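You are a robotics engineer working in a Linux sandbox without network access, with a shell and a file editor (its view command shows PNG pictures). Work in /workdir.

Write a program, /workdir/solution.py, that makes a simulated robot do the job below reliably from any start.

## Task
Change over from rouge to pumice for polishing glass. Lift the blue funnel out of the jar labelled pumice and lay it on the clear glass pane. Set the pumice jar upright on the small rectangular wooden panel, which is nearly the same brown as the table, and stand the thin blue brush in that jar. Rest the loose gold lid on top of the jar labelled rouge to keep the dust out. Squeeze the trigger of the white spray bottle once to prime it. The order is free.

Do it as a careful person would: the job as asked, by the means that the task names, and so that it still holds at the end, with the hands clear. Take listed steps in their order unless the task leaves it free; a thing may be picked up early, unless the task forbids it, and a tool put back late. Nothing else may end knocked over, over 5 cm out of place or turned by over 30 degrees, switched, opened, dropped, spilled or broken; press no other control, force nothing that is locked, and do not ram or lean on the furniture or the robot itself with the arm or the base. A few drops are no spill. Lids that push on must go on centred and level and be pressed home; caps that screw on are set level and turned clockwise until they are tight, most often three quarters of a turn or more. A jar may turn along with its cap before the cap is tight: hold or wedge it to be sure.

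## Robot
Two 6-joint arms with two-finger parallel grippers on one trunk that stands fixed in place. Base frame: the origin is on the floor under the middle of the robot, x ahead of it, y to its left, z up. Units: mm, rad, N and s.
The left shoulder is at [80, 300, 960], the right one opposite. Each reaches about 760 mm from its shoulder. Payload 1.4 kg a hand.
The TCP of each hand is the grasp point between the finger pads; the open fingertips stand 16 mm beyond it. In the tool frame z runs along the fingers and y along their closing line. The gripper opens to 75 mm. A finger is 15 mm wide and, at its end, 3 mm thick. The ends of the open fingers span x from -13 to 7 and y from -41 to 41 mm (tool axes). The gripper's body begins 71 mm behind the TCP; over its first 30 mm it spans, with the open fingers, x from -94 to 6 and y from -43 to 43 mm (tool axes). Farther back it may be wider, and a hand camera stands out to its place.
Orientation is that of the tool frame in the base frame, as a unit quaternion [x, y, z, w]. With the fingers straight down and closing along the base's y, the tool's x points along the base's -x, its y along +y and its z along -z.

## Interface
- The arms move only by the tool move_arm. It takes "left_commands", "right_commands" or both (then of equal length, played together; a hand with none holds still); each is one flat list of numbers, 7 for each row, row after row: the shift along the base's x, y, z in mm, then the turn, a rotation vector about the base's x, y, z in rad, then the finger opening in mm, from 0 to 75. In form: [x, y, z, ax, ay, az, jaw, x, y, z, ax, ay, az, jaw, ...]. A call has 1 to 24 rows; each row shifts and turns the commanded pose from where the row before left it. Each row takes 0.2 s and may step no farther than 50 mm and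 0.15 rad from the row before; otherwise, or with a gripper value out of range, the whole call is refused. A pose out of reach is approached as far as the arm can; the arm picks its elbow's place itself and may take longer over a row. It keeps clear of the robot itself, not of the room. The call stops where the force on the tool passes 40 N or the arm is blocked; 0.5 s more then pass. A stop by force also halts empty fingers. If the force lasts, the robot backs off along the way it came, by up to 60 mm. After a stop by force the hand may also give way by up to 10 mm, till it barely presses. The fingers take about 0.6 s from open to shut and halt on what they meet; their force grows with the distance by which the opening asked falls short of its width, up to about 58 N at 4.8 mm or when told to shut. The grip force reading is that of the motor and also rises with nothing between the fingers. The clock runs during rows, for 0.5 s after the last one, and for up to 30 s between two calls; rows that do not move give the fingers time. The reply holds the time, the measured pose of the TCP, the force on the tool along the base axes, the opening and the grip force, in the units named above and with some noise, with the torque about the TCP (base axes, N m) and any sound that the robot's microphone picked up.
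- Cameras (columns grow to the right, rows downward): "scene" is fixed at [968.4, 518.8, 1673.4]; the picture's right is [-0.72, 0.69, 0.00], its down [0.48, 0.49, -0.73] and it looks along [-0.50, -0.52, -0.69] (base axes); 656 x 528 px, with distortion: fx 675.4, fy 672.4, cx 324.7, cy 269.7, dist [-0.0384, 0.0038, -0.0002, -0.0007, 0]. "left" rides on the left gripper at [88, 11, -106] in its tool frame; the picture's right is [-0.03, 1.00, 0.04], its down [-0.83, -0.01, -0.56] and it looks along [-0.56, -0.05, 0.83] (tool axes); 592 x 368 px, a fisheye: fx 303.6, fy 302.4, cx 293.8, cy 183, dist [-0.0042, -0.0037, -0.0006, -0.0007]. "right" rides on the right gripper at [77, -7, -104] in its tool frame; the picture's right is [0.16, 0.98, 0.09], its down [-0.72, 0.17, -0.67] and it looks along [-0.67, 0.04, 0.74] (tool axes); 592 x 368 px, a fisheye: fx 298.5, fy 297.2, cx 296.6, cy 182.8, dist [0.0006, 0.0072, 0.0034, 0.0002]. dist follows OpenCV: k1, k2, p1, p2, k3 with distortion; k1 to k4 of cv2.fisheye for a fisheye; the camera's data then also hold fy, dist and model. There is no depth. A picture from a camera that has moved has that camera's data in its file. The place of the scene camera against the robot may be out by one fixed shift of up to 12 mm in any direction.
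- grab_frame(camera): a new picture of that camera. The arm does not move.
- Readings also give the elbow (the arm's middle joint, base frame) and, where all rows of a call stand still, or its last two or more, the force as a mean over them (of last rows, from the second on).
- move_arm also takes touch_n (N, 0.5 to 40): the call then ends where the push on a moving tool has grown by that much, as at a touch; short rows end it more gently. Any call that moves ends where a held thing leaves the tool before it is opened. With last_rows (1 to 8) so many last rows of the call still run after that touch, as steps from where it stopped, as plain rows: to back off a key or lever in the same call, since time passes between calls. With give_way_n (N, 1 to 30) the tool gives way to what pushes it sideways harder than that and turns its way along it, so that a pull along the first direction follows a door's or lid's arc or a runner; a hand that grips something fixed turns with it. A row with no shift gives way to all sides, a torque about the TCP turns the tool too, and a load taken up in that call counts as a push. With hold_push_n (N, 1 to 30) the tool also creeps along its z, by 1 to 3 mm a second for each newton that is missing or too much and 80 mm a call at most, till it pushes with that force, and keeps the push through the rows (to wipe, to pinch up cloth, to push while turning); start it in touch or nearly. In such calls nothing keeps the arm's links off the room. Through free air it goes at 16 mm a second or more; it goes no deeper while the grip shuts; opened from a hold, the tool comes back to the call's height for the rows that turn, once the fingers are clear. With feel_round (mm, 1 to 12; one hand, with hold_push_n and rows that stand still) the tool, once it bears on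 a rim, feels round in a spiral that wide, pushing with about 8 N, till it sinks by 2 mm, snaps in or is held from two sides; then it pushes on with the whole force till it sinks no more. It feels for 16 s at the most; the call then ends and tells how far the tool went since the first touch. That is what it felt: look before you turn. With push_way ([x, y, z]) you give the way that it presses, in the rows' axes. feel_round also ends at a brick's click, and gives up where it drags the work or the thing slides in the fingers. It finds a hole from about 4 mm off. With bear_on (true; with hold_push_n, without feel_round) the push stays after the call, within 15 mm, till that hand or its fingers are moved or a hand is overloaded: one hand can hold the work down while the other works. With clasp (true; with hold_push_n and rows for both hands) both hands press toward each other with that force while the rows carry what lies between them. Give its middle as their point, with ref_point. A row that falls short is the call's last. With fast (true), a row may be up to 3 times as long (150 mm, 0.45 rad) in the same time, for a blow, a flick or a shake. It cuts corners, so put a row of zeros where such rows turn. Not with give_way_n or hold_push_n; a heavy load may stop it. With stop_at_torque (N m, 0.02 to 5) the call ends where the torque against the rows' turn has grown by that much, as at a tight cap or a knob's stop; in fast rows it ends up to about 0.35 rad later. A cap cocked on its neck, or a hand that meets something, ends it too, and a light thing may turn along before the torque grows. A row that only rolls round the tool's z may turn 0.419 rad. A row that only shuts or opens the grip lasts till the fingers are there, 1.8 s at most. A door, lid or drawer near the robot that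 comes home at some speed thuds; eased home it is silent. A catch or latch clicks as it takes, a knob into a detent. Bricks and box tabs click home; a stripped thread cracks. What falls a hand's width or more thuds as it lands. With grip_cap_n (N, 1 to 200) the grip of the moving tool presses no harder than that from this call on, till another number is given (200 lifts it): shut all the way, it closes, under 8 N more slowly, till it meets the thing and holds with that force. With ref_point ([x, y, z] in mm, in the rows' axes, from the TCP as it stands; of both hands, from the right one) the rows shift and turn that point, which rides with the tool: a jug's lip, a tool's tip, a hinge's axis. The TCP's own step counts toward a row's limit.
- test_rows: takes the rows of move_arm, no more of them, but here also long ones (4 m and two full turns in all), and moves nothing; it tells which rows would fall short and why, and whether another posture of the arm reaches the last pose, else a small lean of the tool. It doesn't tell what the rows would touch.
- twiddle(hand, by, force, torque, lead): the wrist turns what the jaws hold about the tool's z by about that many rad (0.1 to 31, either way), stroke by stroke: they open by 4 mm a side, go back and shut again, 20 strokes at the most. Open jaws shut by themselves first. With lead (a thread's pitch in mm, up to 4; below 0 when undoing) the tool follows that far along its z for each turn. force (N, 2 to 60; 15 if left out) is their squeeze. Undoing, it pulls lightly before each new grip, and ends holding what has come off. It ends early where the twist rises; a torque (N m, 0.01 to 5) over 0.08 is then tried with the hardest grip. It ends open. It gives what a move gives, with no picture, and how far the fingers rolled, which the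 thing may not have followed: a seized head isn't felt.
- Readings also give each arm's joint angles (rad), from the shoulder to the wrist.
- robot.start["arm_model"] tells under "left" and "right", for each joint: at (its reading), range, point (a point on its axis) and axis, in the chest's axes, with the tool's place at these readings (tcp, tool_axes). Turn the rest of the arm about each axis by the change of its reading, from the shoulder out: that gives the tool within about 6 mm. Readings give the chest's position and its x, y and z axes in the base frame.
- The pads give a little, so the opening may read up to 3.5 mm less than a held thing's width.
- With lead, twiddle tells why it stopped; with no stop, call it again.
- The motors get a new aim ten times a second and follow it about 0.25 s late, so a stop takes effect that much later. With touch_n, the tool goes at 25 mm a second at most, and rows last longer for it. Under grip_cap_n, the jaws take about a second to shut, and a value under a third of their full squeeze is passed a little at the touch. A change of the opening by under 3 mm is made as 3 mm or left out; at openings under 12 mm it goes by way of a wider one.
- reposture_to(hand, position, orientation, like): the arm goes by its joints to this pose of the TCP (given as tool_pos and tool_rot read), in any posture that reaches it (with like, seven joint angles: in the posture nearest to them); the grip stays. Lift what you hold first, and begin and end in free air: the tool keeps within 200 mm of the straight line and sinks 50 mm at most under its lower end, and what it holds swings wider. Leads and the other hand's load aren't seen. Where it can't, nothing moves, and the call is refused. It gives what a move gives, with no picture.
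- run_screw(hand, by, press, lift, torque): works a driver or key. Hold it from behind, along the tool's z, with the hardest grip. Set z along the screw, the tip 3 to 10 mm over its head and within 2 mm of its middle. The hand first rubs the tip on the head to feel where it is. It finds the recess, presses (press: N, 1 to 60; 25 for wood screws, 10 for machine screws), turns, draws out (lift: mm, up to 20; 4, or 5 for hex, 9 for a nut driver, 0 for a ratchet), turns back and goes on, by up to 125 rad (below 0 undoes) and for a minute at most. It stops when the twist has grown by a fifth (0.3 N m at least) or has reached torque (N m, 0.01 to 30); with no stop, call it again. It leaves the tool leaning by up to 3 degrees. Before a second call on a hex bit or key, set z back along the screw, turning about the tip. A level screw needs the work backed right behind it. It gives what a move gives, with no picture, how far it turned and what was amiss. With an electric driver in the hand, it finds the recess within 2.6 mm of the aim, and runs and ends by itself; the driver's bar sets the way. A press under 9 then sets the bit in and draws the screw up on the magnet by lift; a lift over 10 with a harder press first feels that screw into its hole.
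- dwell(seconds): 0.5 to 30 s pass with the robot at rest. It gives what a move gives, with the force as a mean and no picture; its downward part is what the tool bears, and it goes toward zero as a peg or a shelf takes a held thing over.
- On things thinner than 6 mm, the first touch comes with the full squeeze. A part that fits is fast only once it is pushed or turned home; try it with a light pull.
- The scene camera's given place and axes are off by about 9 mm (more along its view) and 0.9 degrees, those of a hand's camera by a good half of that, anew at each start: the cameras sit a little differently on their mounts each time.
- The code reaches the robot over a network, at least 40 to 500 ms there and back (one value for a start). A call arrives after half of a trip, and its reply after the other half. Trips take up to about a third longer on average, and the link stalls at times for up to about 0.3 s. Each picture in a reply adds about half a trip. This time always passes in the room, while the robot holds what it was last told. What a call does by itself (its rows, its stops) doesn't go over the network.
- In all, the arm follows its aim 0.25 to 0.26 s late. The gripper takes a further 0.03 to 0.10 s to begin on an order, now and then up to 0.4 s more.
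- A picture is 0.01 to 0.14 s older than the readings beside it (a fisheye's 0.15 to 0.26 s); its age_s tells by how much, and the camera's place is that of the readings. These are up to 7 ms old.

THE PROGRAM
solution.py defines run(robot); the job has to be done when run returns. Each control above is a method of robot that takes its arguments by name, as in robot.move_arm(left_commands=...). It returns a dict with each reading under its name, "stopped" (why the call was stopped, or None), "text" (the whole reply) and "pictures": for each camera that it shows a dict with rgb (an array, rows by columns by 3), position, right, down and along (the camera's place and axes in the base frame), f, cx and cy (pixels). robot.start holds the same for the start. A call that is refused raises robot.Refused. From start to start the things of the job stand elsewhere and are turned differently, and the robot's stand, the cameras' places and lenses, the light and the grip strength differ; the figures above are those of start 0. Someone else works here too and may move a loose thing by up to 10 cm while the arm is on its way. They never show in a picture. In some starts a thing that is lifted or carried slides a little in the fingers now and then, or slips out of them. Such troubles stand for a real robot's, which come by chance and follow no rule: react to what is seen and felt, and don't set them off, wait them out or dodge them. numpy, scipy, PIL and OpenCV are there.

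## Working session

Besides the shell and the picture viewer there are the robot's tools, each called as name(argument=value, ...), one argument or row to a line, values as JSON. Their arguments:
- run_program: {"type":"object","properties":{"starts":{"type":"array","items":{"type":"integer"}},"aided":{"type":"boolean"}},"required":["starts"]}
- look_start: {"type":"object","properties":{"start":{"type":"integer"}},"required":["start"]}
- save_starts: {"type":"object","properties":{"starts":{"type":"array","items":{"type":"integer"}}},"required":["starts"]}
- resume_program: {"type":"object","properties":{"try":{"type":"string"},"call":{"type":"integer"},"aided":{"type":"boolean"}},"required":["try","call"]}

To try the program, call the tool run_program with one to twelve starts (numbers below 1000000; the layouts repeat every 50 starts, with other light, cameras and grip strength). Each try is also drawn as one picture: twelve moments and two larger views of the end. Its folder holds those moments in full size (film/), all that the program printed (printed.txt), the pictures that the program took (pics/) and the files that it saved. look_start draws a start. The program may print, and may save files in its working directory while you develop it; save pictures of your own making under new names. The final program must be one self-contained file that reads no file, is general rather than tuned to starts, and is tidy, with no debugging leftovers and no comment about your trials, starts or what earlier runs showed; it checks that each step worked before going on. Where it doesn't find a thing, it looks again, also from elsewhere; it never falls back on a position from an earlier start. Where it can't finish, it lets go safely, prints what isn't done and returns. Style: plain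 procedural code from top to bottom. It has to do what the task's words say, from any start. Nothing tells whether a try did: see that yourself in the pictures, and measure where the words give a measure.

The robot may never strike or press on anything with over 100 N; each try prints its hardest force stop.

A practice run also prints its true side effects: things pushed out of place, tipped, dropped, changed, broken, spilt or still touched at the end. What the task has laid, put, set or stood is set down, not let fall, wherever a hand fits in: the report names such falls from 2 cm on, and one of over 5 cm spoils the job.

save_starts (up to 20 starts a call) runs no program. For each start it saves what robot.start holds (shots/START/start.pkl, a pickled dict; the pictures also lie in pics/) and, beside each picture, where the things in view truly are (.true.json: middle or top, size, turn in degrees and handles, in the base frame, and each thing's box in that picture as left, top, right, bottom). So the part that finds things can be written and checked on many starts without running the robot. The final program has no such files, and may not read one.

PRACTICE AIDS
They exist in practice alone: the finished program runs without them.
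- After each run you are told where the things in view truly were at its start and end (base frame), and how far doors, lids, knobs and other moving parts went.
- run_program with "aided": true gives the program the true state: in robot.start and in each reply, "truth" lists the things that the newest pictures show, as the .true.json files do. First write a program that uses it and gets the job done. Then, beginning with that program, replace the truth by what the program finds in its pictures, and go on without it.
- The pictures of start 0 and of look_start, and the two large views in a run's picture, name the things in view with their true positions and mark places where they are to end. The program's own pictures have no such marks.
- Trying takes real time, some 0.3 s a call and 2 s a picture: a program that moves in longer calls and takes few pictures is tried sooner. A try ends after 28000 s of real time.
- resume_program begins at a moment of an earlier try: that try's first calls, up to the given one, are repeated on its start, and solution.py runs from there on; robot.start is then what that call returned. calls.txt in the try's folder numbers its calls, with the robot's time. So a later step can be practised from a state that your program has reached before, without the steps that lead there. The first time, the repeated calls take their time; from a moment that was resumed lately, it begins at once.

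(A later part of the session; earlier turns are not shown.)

```bash
cd /workdir && cat src/f_job.py
```

```text
# ---------------------------------------------------------------- picking and placing
# opening and width: the fingers' gap before and in the grip; force: of the grip; standoff: where the hand looks from;
# lift: how far the thing is raised; goal: what it goes on or in; seat: its height there; hover: its height over the
# seat before it is lowered; aim: how well it has to be centred there; off: how far aside, how high and how
# slanted its lower end may come to rest.

JOBS = {
    'lid': SimpleNamespace(opening=75, width=46, force=20, standoff=50, lift=45,
                           goal='rouge jar', seat=69, hover=30, aim=2.5, off=(25, 5, 0.13)),
    'funnel': SimpleNamespace(opening=60, width=15, force=25, standoff=55, lift=66,
                              goal='pane', seat=5, hover=16, aim=4, off=(52, 12, 0.2)),
    'pumice jar': SimpleNamespace(opening=75, width=55, force=35, standoff=80, lift=32,
                                  goal='panel', seat=10, hover=22, aim=3, off=(28, 6, 0.12)),
    'brush': SimpleNamespace(opening=40, width=8, force=30, standoff=50, lift=50,
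                             goal='pumice jar', seat=5, hover=90, aim=2, off=(40, 25, 0.6)),
}
TURNS = (0, -0.2, 0.2, -0.45, 0.45, -0.75, 0.75, -1.1, 1.1)
LYING_PITCHES = (0, -0.2, 0.2, 0.3, 0.4, -0.55, 0.55, -0.7, 0.7, -0.9, 0.9, 1.05)
# Where along its axis a lying thing may be gripped, and the step by which the grip may be turned about that axis.
LYING_GRIPS = {'brush': ((0, -45, 45), 0.2), 'funnel': ((100, 86), 0.3), 'pumice jar': ((40, 28), 0.27)}
BRUSH_HALF = 112
LID_DEPTH = 9


def cost_of(option):
    return option[0]


def backed(tool, distance):
    return tool @ pose(-distance * UP)


def tips_at(height, tool):
    """The tool pose raised or lowered till its fingertips are at a height."""
    return pose((height - carry(tool, [(6, 0, 16), (-5, 0, 16)])[:, 2].min()) * UP) @ tool


def is_lying(w, name):
    return abs(where(w, name)[2, 2]) < 0.6


def lying_grips(w, name):
    """Tool poses that grip a thing on its side from above, each with a cost."""
    place, (spots, step) = where(w, name), LYING_GRIPS[name]
    axis = unit(place[:3, 2] * [1, 1, 0])
    for way, spot, pitch, tilt in product((1, -1), spots, LYING_PITCHES, (0, -1, 1, -2, 2)):
        tool = pose(carry(place, spot * UP), tilt * step * axis) @ tool_at((0, 0, 0), bearing(-way * axis), pitch)
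        tool = tips_at(tool[2, 3] - 4.7, backed(tool, 11)) if name == 'brush' else backed(tool, 5 + 7 * abs(tilt))
        yield 0.5 * (way < 0) + abs(spot - spots[0]) / 60 + abs(pitch) + 0.7 * tilt ** 2, tool


def standing_grips(w, hand, name):
    """Tool poses that grip an upright thing, each with a cost."""
    place = where(w, name)
    outward = bearing(place[:3, 3] - w.arms[hand].base)
    if name == 'lid':
        for turn, pitch in product(TURNS, (0.1, 0.25, 0.4, 0.55, 0.7, 0.8)):
            tool = tool_at(place[:3, 3] + 7 * UP, outward + turn, pitch)
            yield 0.5 * abs(turn) + 0.5 * abs(pitch - 0.4), tips_at(place[2, 3], backed(tool, 9))
    elif name == 'funnel':
        for turn, pitch in product(TURNS, (0.8, 1, 1.15, 1.3, 1.4, 1.5, 1.6)):
            tool = tool_at(carry(place, 107 * UP), outward + turn, pitch)
            yield 0.5 * abs(turn) + 0.5 * abs(pitch - 1.15), backed(tool, 2)
    elif name == 'pumice jar':
        for turn, pitch in product(TURNS, (0.4, 0.55, 0.7, 0.85, 1, 1.1)):
            yield 0.5 * abs(turn) + 0.5 * abs(pitch - 0.7), tool_at(carry(place, 44 * UP), outward + turn, pitch)


def foot(name, place):
    """The frame at a thing's lower end, with z pointing up along it."""
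    if name != 'brush':
        return place
    return place @ pose(turn=(0, np.pi * (place[2, 2] < 0), 0)) @ pose(-BRUSH_HALF * UP)


def drops(w, hand, name, hold):
    """Pairs of tool poses, over the goal and at it, for a thing that lies so in the tool's frame, each with a cost."""
    job = JOBS[name]
    seat = where(w, job.goal)[:3, 3] + job.seat * UP
    outward = bearing(seat - w.arms[hand].base)
    short = {'funnel': (0, 8, 16, 24, 32, 42), 'pumice jar': (0, 6, 12, 18)}.get(name, (0,))
    leans = (0.2, 0.1, 0, -0.15, -0.3) if name == 'brush' else (0, -0.07, -0.14, 0.07)
    lean_cost = 6 if name in ('brush', 'funnel') else 25
    for turn, nearer, lean in product(TURNS, short, leans):
        ahead = pose(turn=(outward + turn) * UP)[:3, 0]
        axis = np.cos(lean) * UP + np.sin(lean) * ahead
        tool = tool_at(seat, outward + turn, 1.2)
        own_axis = foot(name, tool @ hold)[:3, 2]
        tool = pose(turn=unit(np.cross(own_axis, axis)) * np.arccos(np.clip(own_axis @ axis, -1, 1))) @ tool
        end = seat - ahead * (nearer + (name == 'brush') * 70 * np.tan(lean)) + (name == 'funnel') * 58 * abs(lean) * UP
        tool = pose(end - foot(name, tool @ hold)[:3, 3]) @ tool
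        cost = 0.5 * abs(turn) + (nearer / 16) ** 2 + lean_cost * abs(lean - leans[0])
        yield cost, [pose(job.hover * axis) @ tool, tool]


def best_drop(w, hand, name, hold, trees, least=np.inf):
    best, load = None, carry(hold, SHAPES[name].cloud[::4])
    for cost, poses in sorted(drops(w, hand, name, hold), key=cost_of):
        if cost < least:
            cost += awkwardness(w, hand, poses, JOBS[name].width + 20, trees, load)
        if cost < least:
            best, least = poses, cost
    return least, best


def grip_cost(w, hand, name, tool, trees):
    job = JOBS[name]
    poses = [tool, pose(job.lift * UP) @ tool, backed(tool, job.standoff), backed(tool, job.standoff / 2)]
    return awkwardness(w, hand, poses, job.opening, trees, load_of(w, hand))


def grip_options(w, hand, name):
    """The grips with which a hand can take a thing, each with its cost, the best first."""
    trees = surroundings(w, hand, (name, *FLAT))
    grips = lying_grips(w, name) if is_lying(w, name) else standing_grips(w, hand, name)
    options = [(cost + grip_cost(w, hand, name, tool, trees), tool) for cost, tool in grips]
    return sorted((option for option in options if cost_of(option) < np.inf), key=cost_of)


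def best_grip(w, name):
    """The cost, the hand and the grip that serve best both to take a thing and to put it on its goal."""
    best = np.inf, None, None
    for hand in HANDS:
        w.known.discard(name)
        trees = surroundings(w, hand, (JOBS[name].goal, *FLAT))
        w.known.add(name)
        for cost, tool in grip_options(w, hand, name):
            if cost < best[0]:
                more, poses = best_drop(w, hand, name, np.linalg.inv(tool) @ where(w, name), trees, best[0] - cost)
                if poses:
                    best = cost + more, hand, tool
    return best


def spare_moves(w, name):
    """Level moves that take a thing to a bare part of the table between the others, near to an arm."""
    clouds = {other: carry(where(w, other), SHAPES[other].cloud) for other in w.known}
    own = clouds.pop(name)[::4]
    others, ground = cKDTree(np.concatenate(list(clouds.values()))[:, :2]), Delaunay(w.ground)
    for x, y, turn in product(range(320, 600, 35), range(-560, 600, 40), np.arange(12) * np.pi / 6):
        if any(300 < length(arm.base[:2] - (x, y)) < 480 for arm in w.arms.values()):
            move = pose((x, y, 0), turn * UP) @ pose(own.mean(0) * [-1, -1, 0])
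            points = carry(move, own)[:, :2]
            if ground.find_simplex((points + (x, y)) / 2).min() >= 0 and others.query(points)[0].min() > 20:
                yield move


def best_relay(w, name):
    """The cost, the hand, the grip and the move that lay a thing where it can be taken to its goal."""
    belief, moves, relays, plans = w.belief, list(spare_moves(w, name)), [], []
    for hand in HANDS:
        trees, options = surroundings(w, hand, (name, *FLAT)), grip_options(w, hand, name)[:8]
        relays += [min(((cost + grip_cost(w, hand, name, move @ tool, trees), hand, tool, move)
                        for cost, tool in options), key=cost_of) for move in moves if options]
    for cost, hand, tool, move in sorted(relays, key=cost_of):
        if cost < np.inf and len(plans) < 8:
            w.belief = believe(belief, name, move @ own_place(belief[0], name), [0] * 6)
            cost += 1 + cost_of(best_grip(w, name))
            w.belief = belief
            if cost < np.inf:
                plans.append((cost, hand, tool, move))
    return min(plans, key=cost_of, default=(np.inf, None, None, None))


def plan_pick(w, name):
    """Gives the hand, the grip and, where a thing lies too far off to be stood up, the move that brings it nearer."""
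    w.ground += [point for other in w.known for point in carry(where(w, other), SHAPES[other].cloud[::10])[:, :2]]
    plan = *best_grip(w, name), None
    if is_lying(w, name) and cost_of(plan) > 3:
        plan = min(plan, best_relay(w, name), key=cost_of)
    DEBUG('grip', name, plan[1:], plan[0])
    if cost_of(plan) == np.inf:
        raise RuntimeError(f'no hand can take the {name} to the {JOBS[name].goal}')
    return plan[1:]


def riding(tool, before, now):
    """The tool pose shifted as far as the thing that it is meant for has shifted at that point."""
    return pose(carry(now @ np.linalg.inv(before), tool[:3, 3]) - tool[:3, 3]) @ tool


def close_in(w, hand, name, tool, standoff, opening):
    """Brings the open fingers round a thing, looking on the way. Gives the tool pose, or None if the thing has moved."""
    planned = where(w, name)
    make_way_for(w, hand)
    go_near(w, hand, backed(tool, standoff), opening)
    if not still_there(w, hand, name, 12) or length(difference(planned, where(w, name))[3:]) > 0.1:
        return None
    glide(w, hand, backed(riding(tool, planned, where(w, name)), 0.6 * standoff), 2, 4)
    if not still_there(w, hand, name, 5):
        glide(w, hand, backed(tool, standoff), 8, 8)
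        return None
    return riding(tool, planned, where(w, name))


def pick(w, name):
    """Takes a thing up. Gives the move by which it has to be laid nearer first, if any."""
    job = JOBS[name]
    for _ in range(5):
        hand, tool, move = plan_pick(w, name)
        tool = close_in(w, hand, name, tool, job.standoff, job.opening)
        if tool is not None:
            break
    else:
        raise RuntimeError(f'the {name} does not stay in one place')
    w.way_out[hand] = backed(tool, job.standoff)
    if name in ('lid', 'brush'):
        lower(w, hand, tool, -2 if name == 'lid' else 1)
    else:
        glide(w, hand, tool, 1.5, 2.5)
    follow(w, hand, [], 0, still=3, grip_cap_n=job.force)
    DEBUG('shut', name, w.gaps[hand])
    if abs(w.gaps[hand] - job.width) > 5:
        raise RuntimeError(f'the fingers missed the {name}')
    place, tool = where(w, name), where(w, hand)
    hold = np.linalg.inv(tool) @ place
    hold[1, 3] -= carry(hold, np.linalg.inv(hold)[2, 3] * UP)[1]
    w.belief = believe(w.belief, name, hold, [2, 1.5, 2, 0.03, 0.03, 0.03])
    w.held[name], w.taken_at[name] = hand, tool
    w.handled.add(name)
    if name == 'funnel' and 'pumice jar' not in w.known:
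        w.belief = believe(w.belief, 'pumice jar', pose([*place[:2, 3], 0]), [4, 4, 0.3, 0.003, 0.003, 0])
        w.known.add('pumice jar')
    w.way_out[hand] = pose(job.lift * UP) @ tool
    withdraw(w, hand)
    return move


def has_slipped(w, name):
    return abs(w.gaps[w.held[name]] - JOBS[name].width) > 5


def check_hold(w, name):
    if has_slipped(w, name):
        raise RuntimeError(f'the {name} slipped in the fingers')


def line_up(w, name):
    """Brings the held thing over its goal, with both in view. Gives the tool pose at which it is seated."""
    job, hand = JOBS[name], w.held[name]
    for looks in range(8):
        trees = surroundings(w, hand, (job.goal, *FLAT))
        poses = best_drop(w, hand, name, own_place(w.belief[0], name), trees)[1]
        if poses is None:
            raise RuntimeError(f'the {hand} hand does not reach the {job.goal}')
        error = difference(where(w, hand), poses[0])
        DEBUG('line up', name, error)
        if looks and length(error[:2]) < 1.5 * job.aim + 0.2 * looks and length(error[3:]) < 0.1:
            glide(w, hand, poses[0], job.aim, 6)
            return poses
        if length(error[:2]) > 15 or length(error[3:]) > 0.1:
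            higher = pose(12 * UP) @ poses[0]
            go_near(w, hand, higher if within_reach(w.arms[hand], joints_for(w, hand, higher)) else poses[0])
        else:
            glide(w, hand, poses[0], job.aim, 3)
        check_hold(w, name)
        still_there(w, hand, job.goal, enough=0.02 if name == 'lid' else -0.07)
        if name != 'lid':
            update(w, [camera for camera in ('scene', *HANDS) if camera != hand], [job.goal])
    raise RuntimeError(f'the {name} does not line up with the {job.goal}')


def let_go(w, name):
    """Opens the fingers and takes them off a thing: backward, or more upward where other things stand behind."""
    hand, job = w.held[name], JOBS[name]
    w.belief = believe(w.belief, name, pose(-table_height(w) * UP) @ where(w, name), [2, 2, 2, 0.08, 0.08, 0.03])
    del w.held[name]
    follow(w, hand, [], min(job.width + 25, 75), still=3)
    tool, trees, ways = where(w, hand), surroundings(w, hand, (name, job.goal, *FLAT)), []
    for back, up in ((1, 10), (0.8, 30), (0.5, 50), (0.1, 60)):
        poses = [backed(pose(part * up * UP) @ tool, part * back * job.standoff) for part in (0.33, 0.67, 1)]
        ways.append((awkwardness(w, hand, poses, w.gaps[hand], trees, load_of(w, hand)) - 0.3 * back, poses[-1]))
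    w.way_out[hand] = min(ways, key=cost_of)[1]
    withdraw(w, hand)


def withdraw(w, hand):
    """Takes a hand that is close to something straight out again."""
    if hand in w.way_out:
        glide(w, hand, w.way_out.pop(hand), 8, 5)


def ease_lid_on(w, hand, offset):
    """Sinks the lid in short steps, centring it by sight before each. Gives the height that is left to its seat."""
    heights = []
    for step in range(36):
        loosen(w, 'rouge jar', [0.3, 0.3])
        if update(w, [hand])['rouge jar'] < GONE:
            raise RuntimeError('the rouge jar is gone')
        check_hold(w, 'lid')
        error = where(w, 'rouge jar')[:3, 3] + offset + JOBS['lid'].seat * UP - where(w, 'lid')[:3, 3]
        over_rim = -error[2] - LID_DEPTH
        DEBUG('ease', error)
        if length(error[:2]) > 12:
            raise RuntimeError('the lid is not over the rouge jar')
        if over_rim < -3:
            return lower(w, hand, pose(error[2] * UP) @ where(w, hand))
        centred = length(error[:2]) < 0.5 + 0.03 * step + 0.25 * max(over_rim - 4, 0)
        heights += [over_rim] * int(centred)
        if len(heights) > 5 and heights[-6] < over_rim + 2 < 5:
            break
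        nudge(w, hand, np.r_[np.clip(0.7 * error[:2], -3, 3), -2.5 * centred, 0, 0, 0], still=1)
    return -error[2]


def seat_lid(w, hand):
    """Tries to get the lid over the neck, a little aside each time. Gives the height that is left to its seat."""
    for ahead, aside in ((1.2, 0), (1.2, 0), (0, 0), (2.4, 0), (1.2, 1.2), (1.2, -1.2), (1.2, 0)):
        withdraw(w, hand)
        w.way_out[hand] = line_up(w, 'lid')[0]
        sideways = unit(where(w, hand)[:3, 1] * [1, 1, 0])
        left = ease_lid_on(w, hand, ahead * np.cross(sideways, UP) + aside * sideways)
        if left < 4:
            break
    return left


def in_place(w, name):
    """Tells whether a thing was last seen standing on or in its goal."""
    job = JOBS[name]
    if name in w.held or not {name, job.goal} <= w.known:
        return False
    base = foot(name, where(w, name))
    offset = base[:3, 3] - where(w, job.goal)[:3, 3] - job.seat * UP
    DEBUG('in place', name, offset, np.arccos(min(base[2, 2], 1)))
    return length(offset[:2]) < job.off[0] and abs(offset[2]) < job.off[1] and length(base[:2, 2]) < job.off[2]


def put(w, name):
    job, hand = JOBS[name], w.held[name]
    if name == 'lid':
        left = seat_lid(w, hand)
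    else:
        w.way_out[hand], seated = line_up(w, name)
        if name == 'brush':
            glide(w, hand, advance(seated, 0.5 * difference(seated, w.way_out[hand])), 3, 8)
        left = lower(w, hand, seated, 0 if name == 'brush' else 3)
    check_hold(w, name)
    DEBUG('seated', name, left)
    if left > 12:
        raise RuntimeError(f'the {name} does not go down')
    let_go(w, name)
    loosen(w, job.goal, [2, 2])
    if name == 'brush':
        travel(w, hand, np.r_[w.joints[hand][0] + 0.65 * HANDS[hand], PARKED[1:]])
        update(w, ['scene', *HANDS], [name])
    else:
        still_there(w, hand, name)
    if not in_place(w, name):
        raise RuntimeError(f'the {name} is not in its place')


def put_back(w, name, move=np.eye(4)):
    """Sets a held thing down where it was taken, or a level move away from there."""
    hand, taken = w.held[name], move @ w.taken_at[name]
    go_near(w, hand, pose(JOBS[name].lift * UP) @ taken)
    check_hold(w, name)
    lower(w, hand, taken, 0)
    let_go(w, name)


# ---------------------------------------------------------------- the trigger

def trigger_grip(w):
    """The hand and the level tool pose with one finger before the trigger and the other behind the bottle's collar."""
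    place, options = where(w, 'bottle'), []
    for hand in HANDS:
        trees = surroundings(w, hand, ['bottle'])
        for side, turn, pitch in product((1, -1), (0, -0.1, 0.1, -0.2, 0.2), (1.6, 1.7, 1.5, 1.4)):
            heading = bearing(place[:3, 0]) + side * np.pi / 2 + turn
            tool = backed(tool_at(carry(place, (15, 0, 201)), heading, pitch), 7)
            cost = awkwardness(w, hand, [backed(tool, 60), tool], 75, trees, load_of(w, hand))
            options.append((cost + 8 * abs(turn) + 4 * abs(pitch - 1.6), hand, tool))
    cost, hand, tool = min(options, key=cost_of)
    DEBUG('grip', 'bottle', (hand, tool), cost)
    if cost == np.inf:
        raise RuntimeError('no hand reaches the trigger')
    return hand, tool


def prime(w):
    for _ in range(5):
        hand, tool = trigger_grip(w)
        tool = close_in(w, hand, 'bottle', tool, 60, 75)
        if tool is not None:
            break
    else:
        raise RuntimeError('the bottle does not stay in one place')
    w.way_out[hand] = backed(tool, 60)
    glide(w, hand, backed(tool, 26), 1.5, 1.5)
    glide(w, hand, backed(tool, 10), 1.5, 1.5)
    glide(w, hand, tool, 1.2, 1.5)
    DEBUG('picture', hand)
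    follow(w, hand, [], 0, still=6, grip_cap_n=45)
    DEBUG('shut', 'bottle', w.gaps[hand])
    DEBUG('picture', hand)
    w.primed = 41 < w.gaps[hand] < 55.5
    follow(w, hand, [], 75, still=4)
    DEBUG('picture', hand)
    withdraw(w, hand)
    loosen(w, 'bottle', [4, 4, 0, 0, 0, 0.08])
    update(w, [hand], ['bottle'])
    if not w.primed:
        raise RuntimeError('the trigger did not go home')


# ---------------------------------------------------------------- the job

STEPS = {'lid': 'rest the lid on the rouge jar', 'bottle': 'squeeze the trigger', 'funnel': 'lay the funnel on the pane',
         'pumice jar': 'set the pumice jar on the panel', 'brush': 'stand the brush in the pumice jar'}


def recover(w):
    """After a failed step: notes what has been lost, and gets the hands out from between the things."""
    for name, hand in list(w.held.items()):
        follow(w, hand, [], still=2)
        if has_slipped(w, name):
            place = where(w, name)
            if w.gaps[hand] > 5:
                sink(w, hand, pose((table_height(w) - place[2, 3]) * UP) @ where(w, hand), 0)
            w.belief = believe(w.belief, name, pose([*place[:2, 3], 0]) @ LOOSE_RESTS[name][0], [0] * 6)
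            w.way_out[hand] = backed(pose(30 * UP) @ where(w, hand), 60)
            w.lost.add(name)
            del w.held[name]
    for hand in list(w.way_out):
        if hand not in w.held.values():
            follow(w, hand, [], 75, still=3)
        withdraw(w, hand)


def attempt(w, step, *arguments):
    """Runs a step, and gets clear if it fails. Tells whether it worked."""
    try:
        step(w, *arguments)
        return True
    except (RuntimeError, w.robot.Refused) as trouble:
        print(trouble)
        DEBUG('trouble', trouble)
    if step is not recover:
        attempt(w, recover)
    return False


def find_again(w, name):
    for hand in HANDS:
        park(w, hand)
    search(w, name)
    w.lost.discard(name)


def is_done(w, name):
    return w.primed if name == 'bottle' else name not in w.lost and in_place(w, name)


def is_ready(w, name):
    """The jar can't be taken under the funnel, and the brush goes in once the jar is on the panel."""
    if name == 'pumice jar':
        return name in w.known and length(difference(where(w, name), where(w, 'funnel'))[:2]) > 50
    return name != 'brush' or is_done(w, 'pumice jar')


def do(w, name):
    for thing in (name, JOBS[name].goal) if name in JOBS else (name,):
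        if thing not in w.known - w.lost:
            find_again(w, thing)
    if name == 'bottle':
        prime(w)
    elif not in_place(w, name):
        move = None if name in w.held else pick(w, name)
        if move is None:
            put(w, name)
        else:
            put_back(w, name, move)


def review(w):
    """Takes the hands away and looks whether all that was set down is still in its place."""
    for hand in HANDS:
        park(w, hand)
    for name, support in update(w, ['scene', *HANDS]).items():
        if name in w.handled and support < GONE:
            w.lost.add(name)


def wake(robot):
    start, chest = robot.start, np.array(robot.start['chest position'])
    w = SimpleNamespace(robot=robot, belief=first_belief(chest), joints={}, gaps={}, known=set(), held={}, handled=set(),
                        lost=set(), ground=[], taken_at={}, way_out={}, primed=False, pictures_taken=0,
                        plays={hand: hand + ' play' for hand in HANDS}, openings=dict.fromkeys(HANDS, 75),
                        arms={hand: read_arm(start['arm_model'][hand], chest) for hand in HANDS},
                        aims={hand: read_tool(start, hand) for hand in HANDS},
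                        mounts={camera: given_camera(data) for camera, data in start['pictures'].items()})
    for hand in HANDS:
        w.mounts[hand] = np.linalg.inv(w.aims[hand]) @ w.mounts[hand]
    note_readings(w, start)
    DEBUG('wake', w)
    return w


def run(robot):
    w = wake(robot)
    attempt(w, survey)
    for _ in range(3):
        for name in STEPS:
            for _ in range(3):
                if set(w.held) <= {name} and is_ready(w, name) and not is_done(w, name):
                    attempt(w, do, name)
            if name in w.held:
                attempt(w, put_back, name)
        attempt(w, review)
        if all(is_done(w, name) for name in STEPS):
            return
    for name in STEPS:
        if not is_done(w, name):
            print('Not done:', STEPS[name])
```

```bash
cd /workdir && cat src/a_base.py src/b_shapes.py src/d_motion.py
```

```text
"""Change over from rouge to pumice: funnel to the pane, jar to the panel, brush in, lid on, one squeeze.

Every thing is known by its outline. One Kalman filter holds the places of the things together with the errors of
the cameras and of the arms, and each picture refines it. Units are mm, rad and N. A pose is a 4 x 4 matrix.
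"""
from itertools import product
from types import SimpleNamespace

import cv2
import numpy as np
from scipy.spatial import Delaunay, cKDTree
from scipy.spatial.transform import Rotation

HANDS = {'left': 1, 'right': -1}
UP = np.array([0.0, 0.0, 1.0])


# ---------------------------------------------------------------- geometry

def length(v):
    return np.linalg.norm(v, axis=-1)


def unit(v):
    v = np.asarray(v, float)
    return v / np.maximum(length(v), 1e-12)[..., None]


def pose(shift=(0, 0, 0), turn=(0, 0, 0)):
    result = np.eye(4)
    result[:3, :3] = cv2.Rodrigues(np.array(turn, float))[0]
    result[:3, 3] = shift
    return result


def carry(frame, points):
    return np.asarray(points, float) @ frame[:3, :3].T + frame[:3, 3]


def difference(start, end):
    """The shift and the rotation vector that lead from one pose to another, in base axes."""
    return np.r_[end[:3, 3] - start[:3, 3], Rotation.from_matrix(end[:3, :3] @ start[:3, :3].T).as_rotvec()]


def advance(start, step):
    result = pose(turn=step[3:]) @ start
    result[:3, 3] = start[:3, 3] + step[:3]
    return result


def tool_at(point, heading, pitch):
    """A tool pose whose fingers lean from straight down by pitch, towards heading, and close level."""
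    return pose(point, heading * UP) @ pose(turn=(0, np.pi - pitch, 0))


def bearing(v):
    return np.arctan2(v[1], v[0])


# ---------------------------------------------------------------- the arms
# Joints are: yaw, shoulder (from upright), elbow (from straight), wrist pitch, swing and roll.

def read_arm(model, chest):
    points, axes = np.array(model['point']) + chest, unit(model['axis'])
    tool = pose(np.array(model['tcp']) + chest)
    tool[:3, :3] = np.array(model['tool_axes']).T
    wrist = points[6] + axes[6] * ((points[5] - points[6]) @ axes[6])
    links = np.diff([points[1], points[3], points[4], wrist], axis=0)
    arm = SimpleNamespace(base=np.r_[points[0, :2], points[1, 2]], links=length(links),
                          offset=(points[1] - points[0]) @ np.cross(axes[1], UP),
                          wrist=carry(np.linalg.inv(tool), wrist))
    used = [0, 1, 3, 4, 5, 6]
    sense = np.sign((axes[used] * [UP, axes[1], axes[1], axes[1], np.cross(links[2], axes[1]), tool[:3, 2]]).sum(1))
    limits = (np.array(model['range']).T - model['at'])[:, used] * sense + inverse(arm, tool)
    arm.low, arm.high = limits.min(0) + 0.02, limits.max(0) - 0.02
    arm.low[2] = 0.1
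    return arm


def inverse(arm, tool):
    """The joints for a tool pose. The elbow comes out straight where the pose is out of reach."""
    reach = carry(tool, arm.wrist) - arm.base
    yaw = bearing(reach)
    x, y, z = (pose(turn=-yaw * UP) @ tool)[:3, :3].T
    pitch = (np.arctan2(z[0], z[2]) + 1) % (2 * np.pi) - 1
    under = np.array([np.cos(pitch), 0, -np.sin(pitch)])
    upper, fore, last = arm.links
    out, up = length(reach[:2]) - arm.offset - last * np.sin(pitch), reach[2] - last * np.cos(pitch)
    elbow = np.arccos(np.clip((out ** 2 + up ** 2 - upper ** 2 - fore ** 2) / (2 * upper * fore), -1, 1))
    shoulder = np.arctan2(out, up) - np.arctan2(fore * np.sin(elbow), upper + fore * np.cos(elbow))
    return np.array([yaw, shoulder, elbow, pitch - shoulder - elbow, np.arcsin(np.clip(z[1], -1, 1)),
                     np.arctan2(-y @ under, x @ under)])


def skeleton(arm, joints):
    """Where the elbow, the end of the forearm and the wrist are."""
    ahead = np.array([np.cos(joints[0]), np.sin(joints[0]), 0])
    slopes = np.cumsum(joints[1:4])[:, None]
    links = arm.links[:, None] * (np.sin(slopes) * ahead + np.cos(slopes) * UP)
    return arm.base + arm.offset * ahead + np.cumsum(links, axis=0)


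def forward(arm, joints):
    return (pose(skeleton(arm, joints)[2], joints[0] * UP) @ pose(turn=(0, joints[1:4].sum(), 0))
            @ pose(turn=(-joints[4], 0, 0)) @ pose(turn=joints[5] * UP) @ pose(-arm.wrist))


def within_reach(arm, joints):
    return bool(np.all((joints >= arm.low) & (joints <= arm.high)))


def arm_errors(arm, errors, joints):
    """What the motors don't read: the joints' offsets and sag, and the misplacement of the arm's foot."""
    elbow, fore, wrist = np.cumsum(arm.links * np.sin(np.cumsum(joints[1:4]))) / 1000
    hand = wrist + 0.046 * np.sin(joints[1:4].sum()) - 0.044 * np.cos(joints[1:4].sum())
    load = 1.2 * (hand - np.array([0, elbow, fore])) + [1.1 * elbow + 0.5 * fore, 0.5 * (fore - elbow), 0]
    shift = errors[9:12] + [240 * errors[3], -70 * errors[4], 0]
    return errors[:6] + np.r_[0, errors[6:9] * load, 0, 0], pose(arm.base + shift, errors[12:]) @ pose(-arm.base)


# ---------------------------------------------------------------- the shapes
# A kind of edge is told by how the picture changes from outside to inside, and by the colour inside.
# Columns 0 to 3 weigh the change: of light either way, to more light, to green from red, to blue from green.
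# Columns 4 to 6 weigh the same two tints inside, plus a constant. Column 7 is how well the shape is known.

BLUE, GOLD, FOLD, GREEN, TEAL, WHITE, WOOD, GREY, GLASS, PALE, UNSEEN = range(11)
EDGE_KINDS = np.float32([[0.3, 0, 0.4, 1, 0, 25, 2, 0.2],
                         [0.6, 0.1, 0.6, -1.2, 0, -18, -3.6, 0.1],
                         [0.8, 0.2, 0, 0, 0, 0, 9, 0.4],
                         [0.15, 0, 1.5, 0, 20, -20, 3, 0.5],
                         [0.3, 0, 1, 0, 15, 0, 2, 0.4],
                         [0.4, 0.4, 0.5, 0, 10, 10, 7, 1],
                         [1.6, 0, 0, 0, -24, 12, -1.8, 0.3],
                         [0.6, -0.2, 0.6, 0, 0, 0, 9, 0.1],
                         [1, 0, 0.3, 0, 0, 0, 9, 1.5],
                         [0.2, 0.1, 1, 0, 12, 0, 5, 1.3]])


def loft(rings, kind, fold=(0, UNSEEN), spacing=4):
    """Samples of the edges of the surface through some rings.

    A row holds the point, the piece of edge, the normals of its two faces, its kind as part of the outline
    and its kind where both faces are in view. fold gives the ring that shows in the latter way, and its kind.
    """
    ring = np.asarray(rings, float)
    onward = np.roll(ring, -1, 1)
    faces = unit(np.cross(onward[1:] - ring[:-1], ring[1:] - onward[:-1]))
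    edges = []
    for i, j in np.ndindex(faces.shape[:2]):
        if faces[i, j] @ faces[i, j - 1] < 0.99999:
            edges.append((ring[i, j], ring[i + 1, j], faces[i, j], faces[i, j - 1], UNSEEN))
        if i and (ring[i + 1, j] - ring[i, j]) @ faces[i - 1, j] < 0:
            edges.append((ring[i, j], onward[i, j], faces[i, j], faces[i - 1, j], fold[1] if i == fold[0] else UNSEEN))
    samples = []
    for a, b, face, other, shows in edges:
        n = max(1, round(length(b - a) / spacing))
        samples += [[*(a + (b - a) * (k + 0.5) / n), *((b - a) / n), *face, *other, kind, shows] for k in range(n)]
    return np.array(samples)


def lathe(profile, kind, sides=36, **options):
    """A round part from (radius, z) pairs, or an oval one from (x radius, y radius, z)."""
    a = np.arange(sides) * 2 * np.pi / sides
    return loft([np.c_[p[0] * np.cos(a), p[-2] * np.sin(a), np.full(sides, p[-1])] for p in profile], kind, **options)


def oblong(profile, kind, **options):
    return loft([[(x, y, z), (-x, y, z), (-x, -y, z), (x, -y, z)] for x, y, z in profile], kind, **options)


def slab(corners, half_width, kind):
    """A part of even width along y, from its (x, z) corners."""
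    corners = np.array(corners, float)
    along = unit(np.roll(corners, -1, 0) - corners) + unit(corners - np.roll(corners, 1, 0))
    inset = corners + 0.1 * along[:, ::-1] * [-1, 1]
    rings = zip((inset, corners, corners, inset), np.array([1, 1, -1, -1]) * half_width)
    return loft([np.insert(ring, 1, y, axis=1) for ring, y in rings], kind, spacing=2.5)


def shape(*parts):
    """The edges that can be seen, and a thin cloud of points on each part for keeping clear of it."""
    edges = np.concatenate(parts)
    clouds = [part[np.unique(np.round(part[:, :3] / 8), axis=0, return_index=True)[1], :3] for part in parts]
    return SimpleNamespace(edges=edges[edges[:, 12] != UNSEEN], parts=clouds, cloud=np.concatenate(clouds),
                           middle=(edges[:, :3].min(0) + edges[:, :3].max(0)) / 2)


JAR = (lathe([(21.7 + 2.2 * np.cos(a), 62.6 + 1.6 * np.sin(a)) for a in np.arange(10) * np.pi / 4], GOLD),
       lathe([(28.1, 8), (28.1, 48)], GLASS),
       lathe([(0, 0), (27, 0), (28, 55), (21, 62), (21, 78), (0, 78)], UNSEEN))
SHAPES = {
    'funnel': shape(lathe([(0, 0), (57.7, 0), (57.7, 5.7), (8.2, 72.7)], BLUE),
                    lathe([(8.2, 72.7), (5.9, 124.2), (0, 124.2)], BLUE, 16)),
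    'rouge jar': shape(*JAR),
    'pumice jar': shape(*JAR, lathe([(0, 2.5), (23, 2.5), (25.5, 5), (26, 50), (0, 50)], PALE)),
    'lid': shape(lathe([(0, 0), (23.45, 0), (23.45, 14), (0, 14)], GOLD, fold=(2, FOLD))),
    # Only the ends of the handle and the ferrule tell where the brush lies along its length, so they count manifold.
    'brush': shape(lathe([(2.3, -112.3), (3.3, -70), (4.1, -25), (5, 20), (4.2, 52)], BLUE, 12),
                   lathe([(0, -112.3), (2.3, -112.3), (2.3, -112.2)], BLUE, 8).repeat(7, 0),
                   lathe([(4.2, 52), (4.2, 52.1), (0, 52.1)], BLUE, 8).repeat(7, 0),
                   lathe([(3.9, 54), (3.3, 80)], WHITE, 12).repeat(2, 0),
                   lathe([(3.3, 80), (4, 92), (1, 112)], UNSEEN, 12)),
    'pane': shape(oblong([(72, 52.2, 0), (76.2, 56.4, 0), (76.2, 56.4, 4.3), (72, 52.2, 4.3), (72, 52.2, 0),
                          (76.2, 56.4, 0)], GREEN, spacing=7)),
    'panel': shape(oblong([(0, 0, 0), (64.6, 42.4, 0), (64.6, 42.4, 8.8), (0, 0, 8.8)], WOOD, fold=(2, FOLD))),
    'bottle': shape(lathe([(0, 0, 0), (51, 26.6, 0), (53.9, 29.6, 6), (54.4, 32.4, 50), (54.5, 31.9, 95),
                           (48.6, 29, 114), (37.6, 23.5, 134), (25.9, 21, 156)], WHITE, spacing=7),
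                    lathe([(25.9, 21, 156), (17.4, 171), (13.9, 183), (13.9, 203)], WHITE, spacing=7),
                    lathe([(15.75, 205.2), (15.8, 205.4), (15.8, 221.5)], TEAL, 24, spacing=2.5, fold=(1, TEAL)),
                    slab([(38.9, 199), (42.8, 199), (45.8, 218.2), (39.8, 239.5), (31.3, 239.5), (40.5, 218.2)],
                         6.1, TEAL),
                    slab([(43.4, 248.8), (56.4, 248.8), (56.4, 264.2), (43.4, 264.2)], 6.7, TEAL),
                    slab([(-33.6, 222.4), (-15.1, 233.8), (10, 235.7), (43.4, 245), (43.4, 267), (-22.4, 263.5),
                          (-31.4, 256.8), (-39.7, 227.6)], 10.8, WHITE)),
}
FINGER = loft([[(front, thick, z), (back, thick, z), (back, 0, z), (front, 0, z)] for front, back, thick, z in [
    (7.9, -45.4, 17.6, -40), (7.6, -39, 14.5, -32), (7, -28, 7.3, -14), (6.5, -19.3, 4.8, 0), (6.1, -9.2, 3, 12),
    (6, -5.2, 2.3, 16), (1, 0, 1, 16.01)]], GREY, spacing=3)


def finger_edges(gap):
    one = FINGER.copy()
    one[:, 1] += gap / 2 + 0.7
    other = one.copy()
    other[:, 1:12:3] *= -1
    return np.r_[one, other]


# ---------------------------------------------------------------- moving

PARKED = [0.55, -0.3, 1.25, 1.7, 0, 0]
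LOW_CLUTTER = 25


def read_tool(reply, hand):
    return pose(reply[hand + '_tool_pos'], Rotation.from_quat(reply[hand + '_tool_rot']).as_rotvec())


def note_readings(w, reply):
    for hand in HANDS:
        w.joints[hand] = inverse(w.arms[hand], read_tool(reply, hand))
        w.gaps[hand] = reply[hand + '_finger_gap']


def follow(w, hand, aims, opening=None, pace=35, still=0, **options):
    """Leads a hand's commanded pose through the aims. Raises RuntimeError where the robot stops by itself."""
    if opening is not None:
        w.openings[hand] = opening
    rows = []
    for aim in aims:
        step = difference(w.aims[hand], aim)
        count = 1 + int(max(length(step[:3]), 250 * length(step[3:])) / pace)
        rows += [[*step / count, w.openings[hand]]] * count
        w.aims[hand] = aim
    rows += [[0, 0, 0, 0, 0, 0, w.openings[hand]]] * still
    for first in range(0, len(rows), 24):
        part = np.array(rows[first:first + 24], float)
        reply = w.robot.move_arm(**{hand + '_commands': part.ravel().tolist()}, **options)
        note_readings(w, reply)
        stir_play(w, hand, length(part[:, :3]).sum())
        if reply['stopped']:
            w.aims[hand] = read_tool(reply, hand)
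            raise RuntimeError(f'the {hand} arm stopped: {reply["stopped"]}')


def lag(w, hand):
    """How far the soft arm rests from its commanded place."""
    return forward(w.arms[hand], w.joints[hand])[:3, 3] - w.aims[hand][:3, 3]


def joints_for(w, hand, target):
    """The joint readings at which the hand truly is at the target."""
    arm, errors = w.arms[hand], w.belief[0][ENTRIES[hand + ' arm']]
    joints = inverse(arm, np.linalg.inv(arm_errors(arm, errors, np.zeros(6))[1]) @ target)
    return joints - arm_errors(arm, errors, joints)[0]


def nudge(w, hand, step, **options):
    """Shifts and turns a hand's commanded pose, no farther than the arm reaches."""
    arm = w.arms[hand]
    joints = np.clip(inverse(arm, advance(w.aims[hand], step)), arm.low - 0.015, arm.high + 0.015)
    follow(w, hand, [forward(arm, joints)], **{'pace': 16, **options})


def glide(w, hand, target, across=2.0, upward=3.0):
    """Goes straight to a target, and on until the soft arm is there within the given errors."""
    first_lag = lag(w, hand)
    for _ in range(10):
        error = difference(where(w, hand), target)
        if length(error[:2]) < across and abs(error[2]) < upward and length(error[3:]) < 0.03:
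            return
        if min(length(lag(w, hand)), length(lag(w, hand) - first_lag)) > 45:
            nudge(w, hand, np.r_[lag(w, hand) - first_lag, 0, 0, 0])
            raise RuntimeError(f'something holds the {hand} hand back')
        nudge(w, hand, error * (1 if length(error[:3]) > 4 else 0.8))
    DEBUG('glide short', hand, error)
    if length(difference(where(w, hand), target)[:3]) > across + upward + 5:
        raise RuntimeError(f'the {hand} hand does not get to its aim')


def sink(w, hand, target, beyond):
    """Sinks in short steps till something bears the hand or it is under the target. Gives the height that is left."""
    heights = []
    for _ in range(40):
        error = difference(where(w, hand), target)
        heights.append(-error[2])
        halted = len(heights) > 3 and heights[-4] - heights[-1] < 2
        if heights[-1] < -beyond or halted and lag(w, hand)[2] > (0 if heights[-1] < 3 else 16):
            break
        nudge(w, hand, np.r_[np.clip(0.6 * error[:2], -1.5, 1.5) * (not halted), -2.5, 0, 0, 0])
    DEBUG('lower', np.array(heights))
    return heights[-1]


def lower(w, hand, target, beyond=3.0):
    if where(w, hand)[2, 3] > target[2, 3] + 18:
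        glide(w, hand, pose(11 * UP) @ target, 1.5, 6)
    return sink(w, hand, target, beyond)


def surroundings(w, hand, touched=()):
    """Search trees of what a hand has to keep clear of: of all of it, and of all but the things it is to touch."""
    other = next(side for side in HANDS if side != hand)
    balls = arm_balls(w, other, w.joints[other], w.gaps[other])
    clouds = {name: carry(where(w, name), SHAPES[name].cloud) for name in w.known if w.held.get(name) != hand}
    clouds[other] = (balls[:, None, :3] + (balls[:, None, 3:] + 20) * np.r_[np.eye(3), -np.eye(3)]).reshape(-1, 3)
    return [cKDTree(np.concatenate([clouds[name] for name in clouds if name not in but])) for but in ((), touched)]


def load_of(w, hand):
    """Points of what a hand holds, in the tool's frame."""
    clouds = [carry(own_place(w.belief[0], name), SHAPES[name].cloud) for name in w.held if w.held[name] == hand]
    return clouds[0][::1 + len(clouds[0]) // 150] if clouds else np.zeros((0, 3))


def room(w, hand, joints, gap, trees, load, floor=0):
    """How far a hand, its arm and its load stay from the things and from a floor this high over the table."""
    balls = arm_balls(w, hand, joints, gap)
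    points = carry(true_tool(w, w.belief[0], hand, joints), load)
    near = np.r_[balls[:10], np.c_[points, np.zeros(len(points))]]
    apart = [(tree.query(part[:, :3], distance_upper_bound=90)[0] - part[:, 3]).min()
             for tree, part in zip(trees, (balls[10:], near))]
    lowest = balls[10:] if floor == 0 else np.r_[balls, near]
    return min(*apart, (lowest[:, 2] - lowest[:, 3]).min() - table_height(w) - floor)


def awkwardness(w, hand, poses, gap, trees, load):
    """What it costs a hand to take these poses: infinite if it can't, more where it is cramped or stretched."""
    arm, all_joints, cost = w.arms[hand], [], 0
    for target in poses:
        all_joints.append(joints_for(w, hand, target))
        if not within_reach(arm, all_joints[-1]):
            return np.inf
    for joints in all_joints:
        clear = room(w, hand, joints, gap, trees, load)
        if clear < 1:
            return np.inf
        to_limits = np.minimum(joints - arm.low, arm.high - joints) / [0.1, 0.1, 0.75, 0.1, 0.1, 0.1]
        cost = max(cost, 3 * max(1 - clear / 25, 0) ** 2 + 2 * (np.maximum(1 - to_limits, 0) ** 2).sum())
    return cost


def raised(arm, joints, back, fold):
    """The joints with the shoulder drawn back and the elbow folded, the hand sloping as before where it can."""
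    return np.clip(joints + [0, -back, fold, back - fold, 0, 0], np.maximum(arm.low, [-9, -0.45, 0.2, -9, -9, -9]),
                   arm.high - 0.03)


def travel(w, hand, goal, opening=None):
    """Goes to the goal joints by a way that keeps clear of the things. Tells whether there is one."""
    arm, start = w.arms[hand], np.clip(w.joints[hand], w.arms[hand].low, w.arms[hand].high)
    trees, load, gap = surroundings(w, hand), load_of(w, hand), max(w.gaps[hand], opening or 0)
    routes = [[start, goal]]
    for lift in product((0.1, 0.2, 0.35, 0.55, 0.8, 1.1), (-0.4, 0, 0.3, 0.7)):
        first, middle, last = (raised(arm, joints, *lift) for joints in (start, (start + goal) / 2, goal))
        routes += [[start, *via, goal] for via in ([first], [middle], [last], [first, last])]
    floor = 5 if 'pumice jar' in w.held else LOW_CLUTTER
    if 'pumice jar' not in w.held:
        first, last = (np.r_[joints[0], PARKED[1:]] for joints in (start, goal))
        routes += [[start, *via, goal] for via in ([first], [last], [first, last])]
    needed = min(8, *(room(w, hand, joints, gap, trees, load, floor) - 2 for joints in (start, goal)))
    best, least = None, np.inf
    for route in routes:
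        legs = length(np.diff(route, axis=0) * [500, 500, 350, 240, 170, 120])
        path = np.concatenate([np.linspace(a, b, int(leg / 22) + 2)[1:] for a, b, leg in zip(route, route[1:], legs)])
        cost = legs.sum()
        for joints in path:
            if cost < least:
                clear = room(w, hand, joints, gap, trees, load, floor)
                cost += np.inf if clear < needed else 0.5 * max(28 - clear, 0) ** 2
        if cost < least:
            best, least = path, cost
    DEBUG('travel', hand, least)
    if best is not None:
        follow(w, hand, [forward(arm, joints) for joints in best], opening, still=1)
        if length(lag(w, hand)) > 45:
            w.aims[hand] = forward(arm, w.joints[hand])
            return False
    return best is not None


def go_near(w, hand, target, opening=None):
    """Travels to a true pose, or glides there if it is close."""
    if length(difference(where(w, hand), target) * [1, 1, 1, 150, 150, 150]) < 20 and opening in (None, w.openings[hand]):
        glide(w, hand, target, 3, 5)
    elif not travel(w, hand, joints_for(w, hand, target), opening):
        raise RuntimeError(f'no clear way for the {hand} hand')


def mirrored(hand, joints):
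    return np.array(joints) * [HANDS[hand], 1, 1, 1, HANDS[hand], HANDS[hand]]


def park(w, hand):
    goal = mirrored(hand, PARKED)
    if hand not in w.held.values() and np.abs(w.joints[hand] - goal).max() > 0.1:
        travel(w, hand, goal)


def make_way_for(w, hand):
    park(w, next(other for other in HANDS if other != hand))
```

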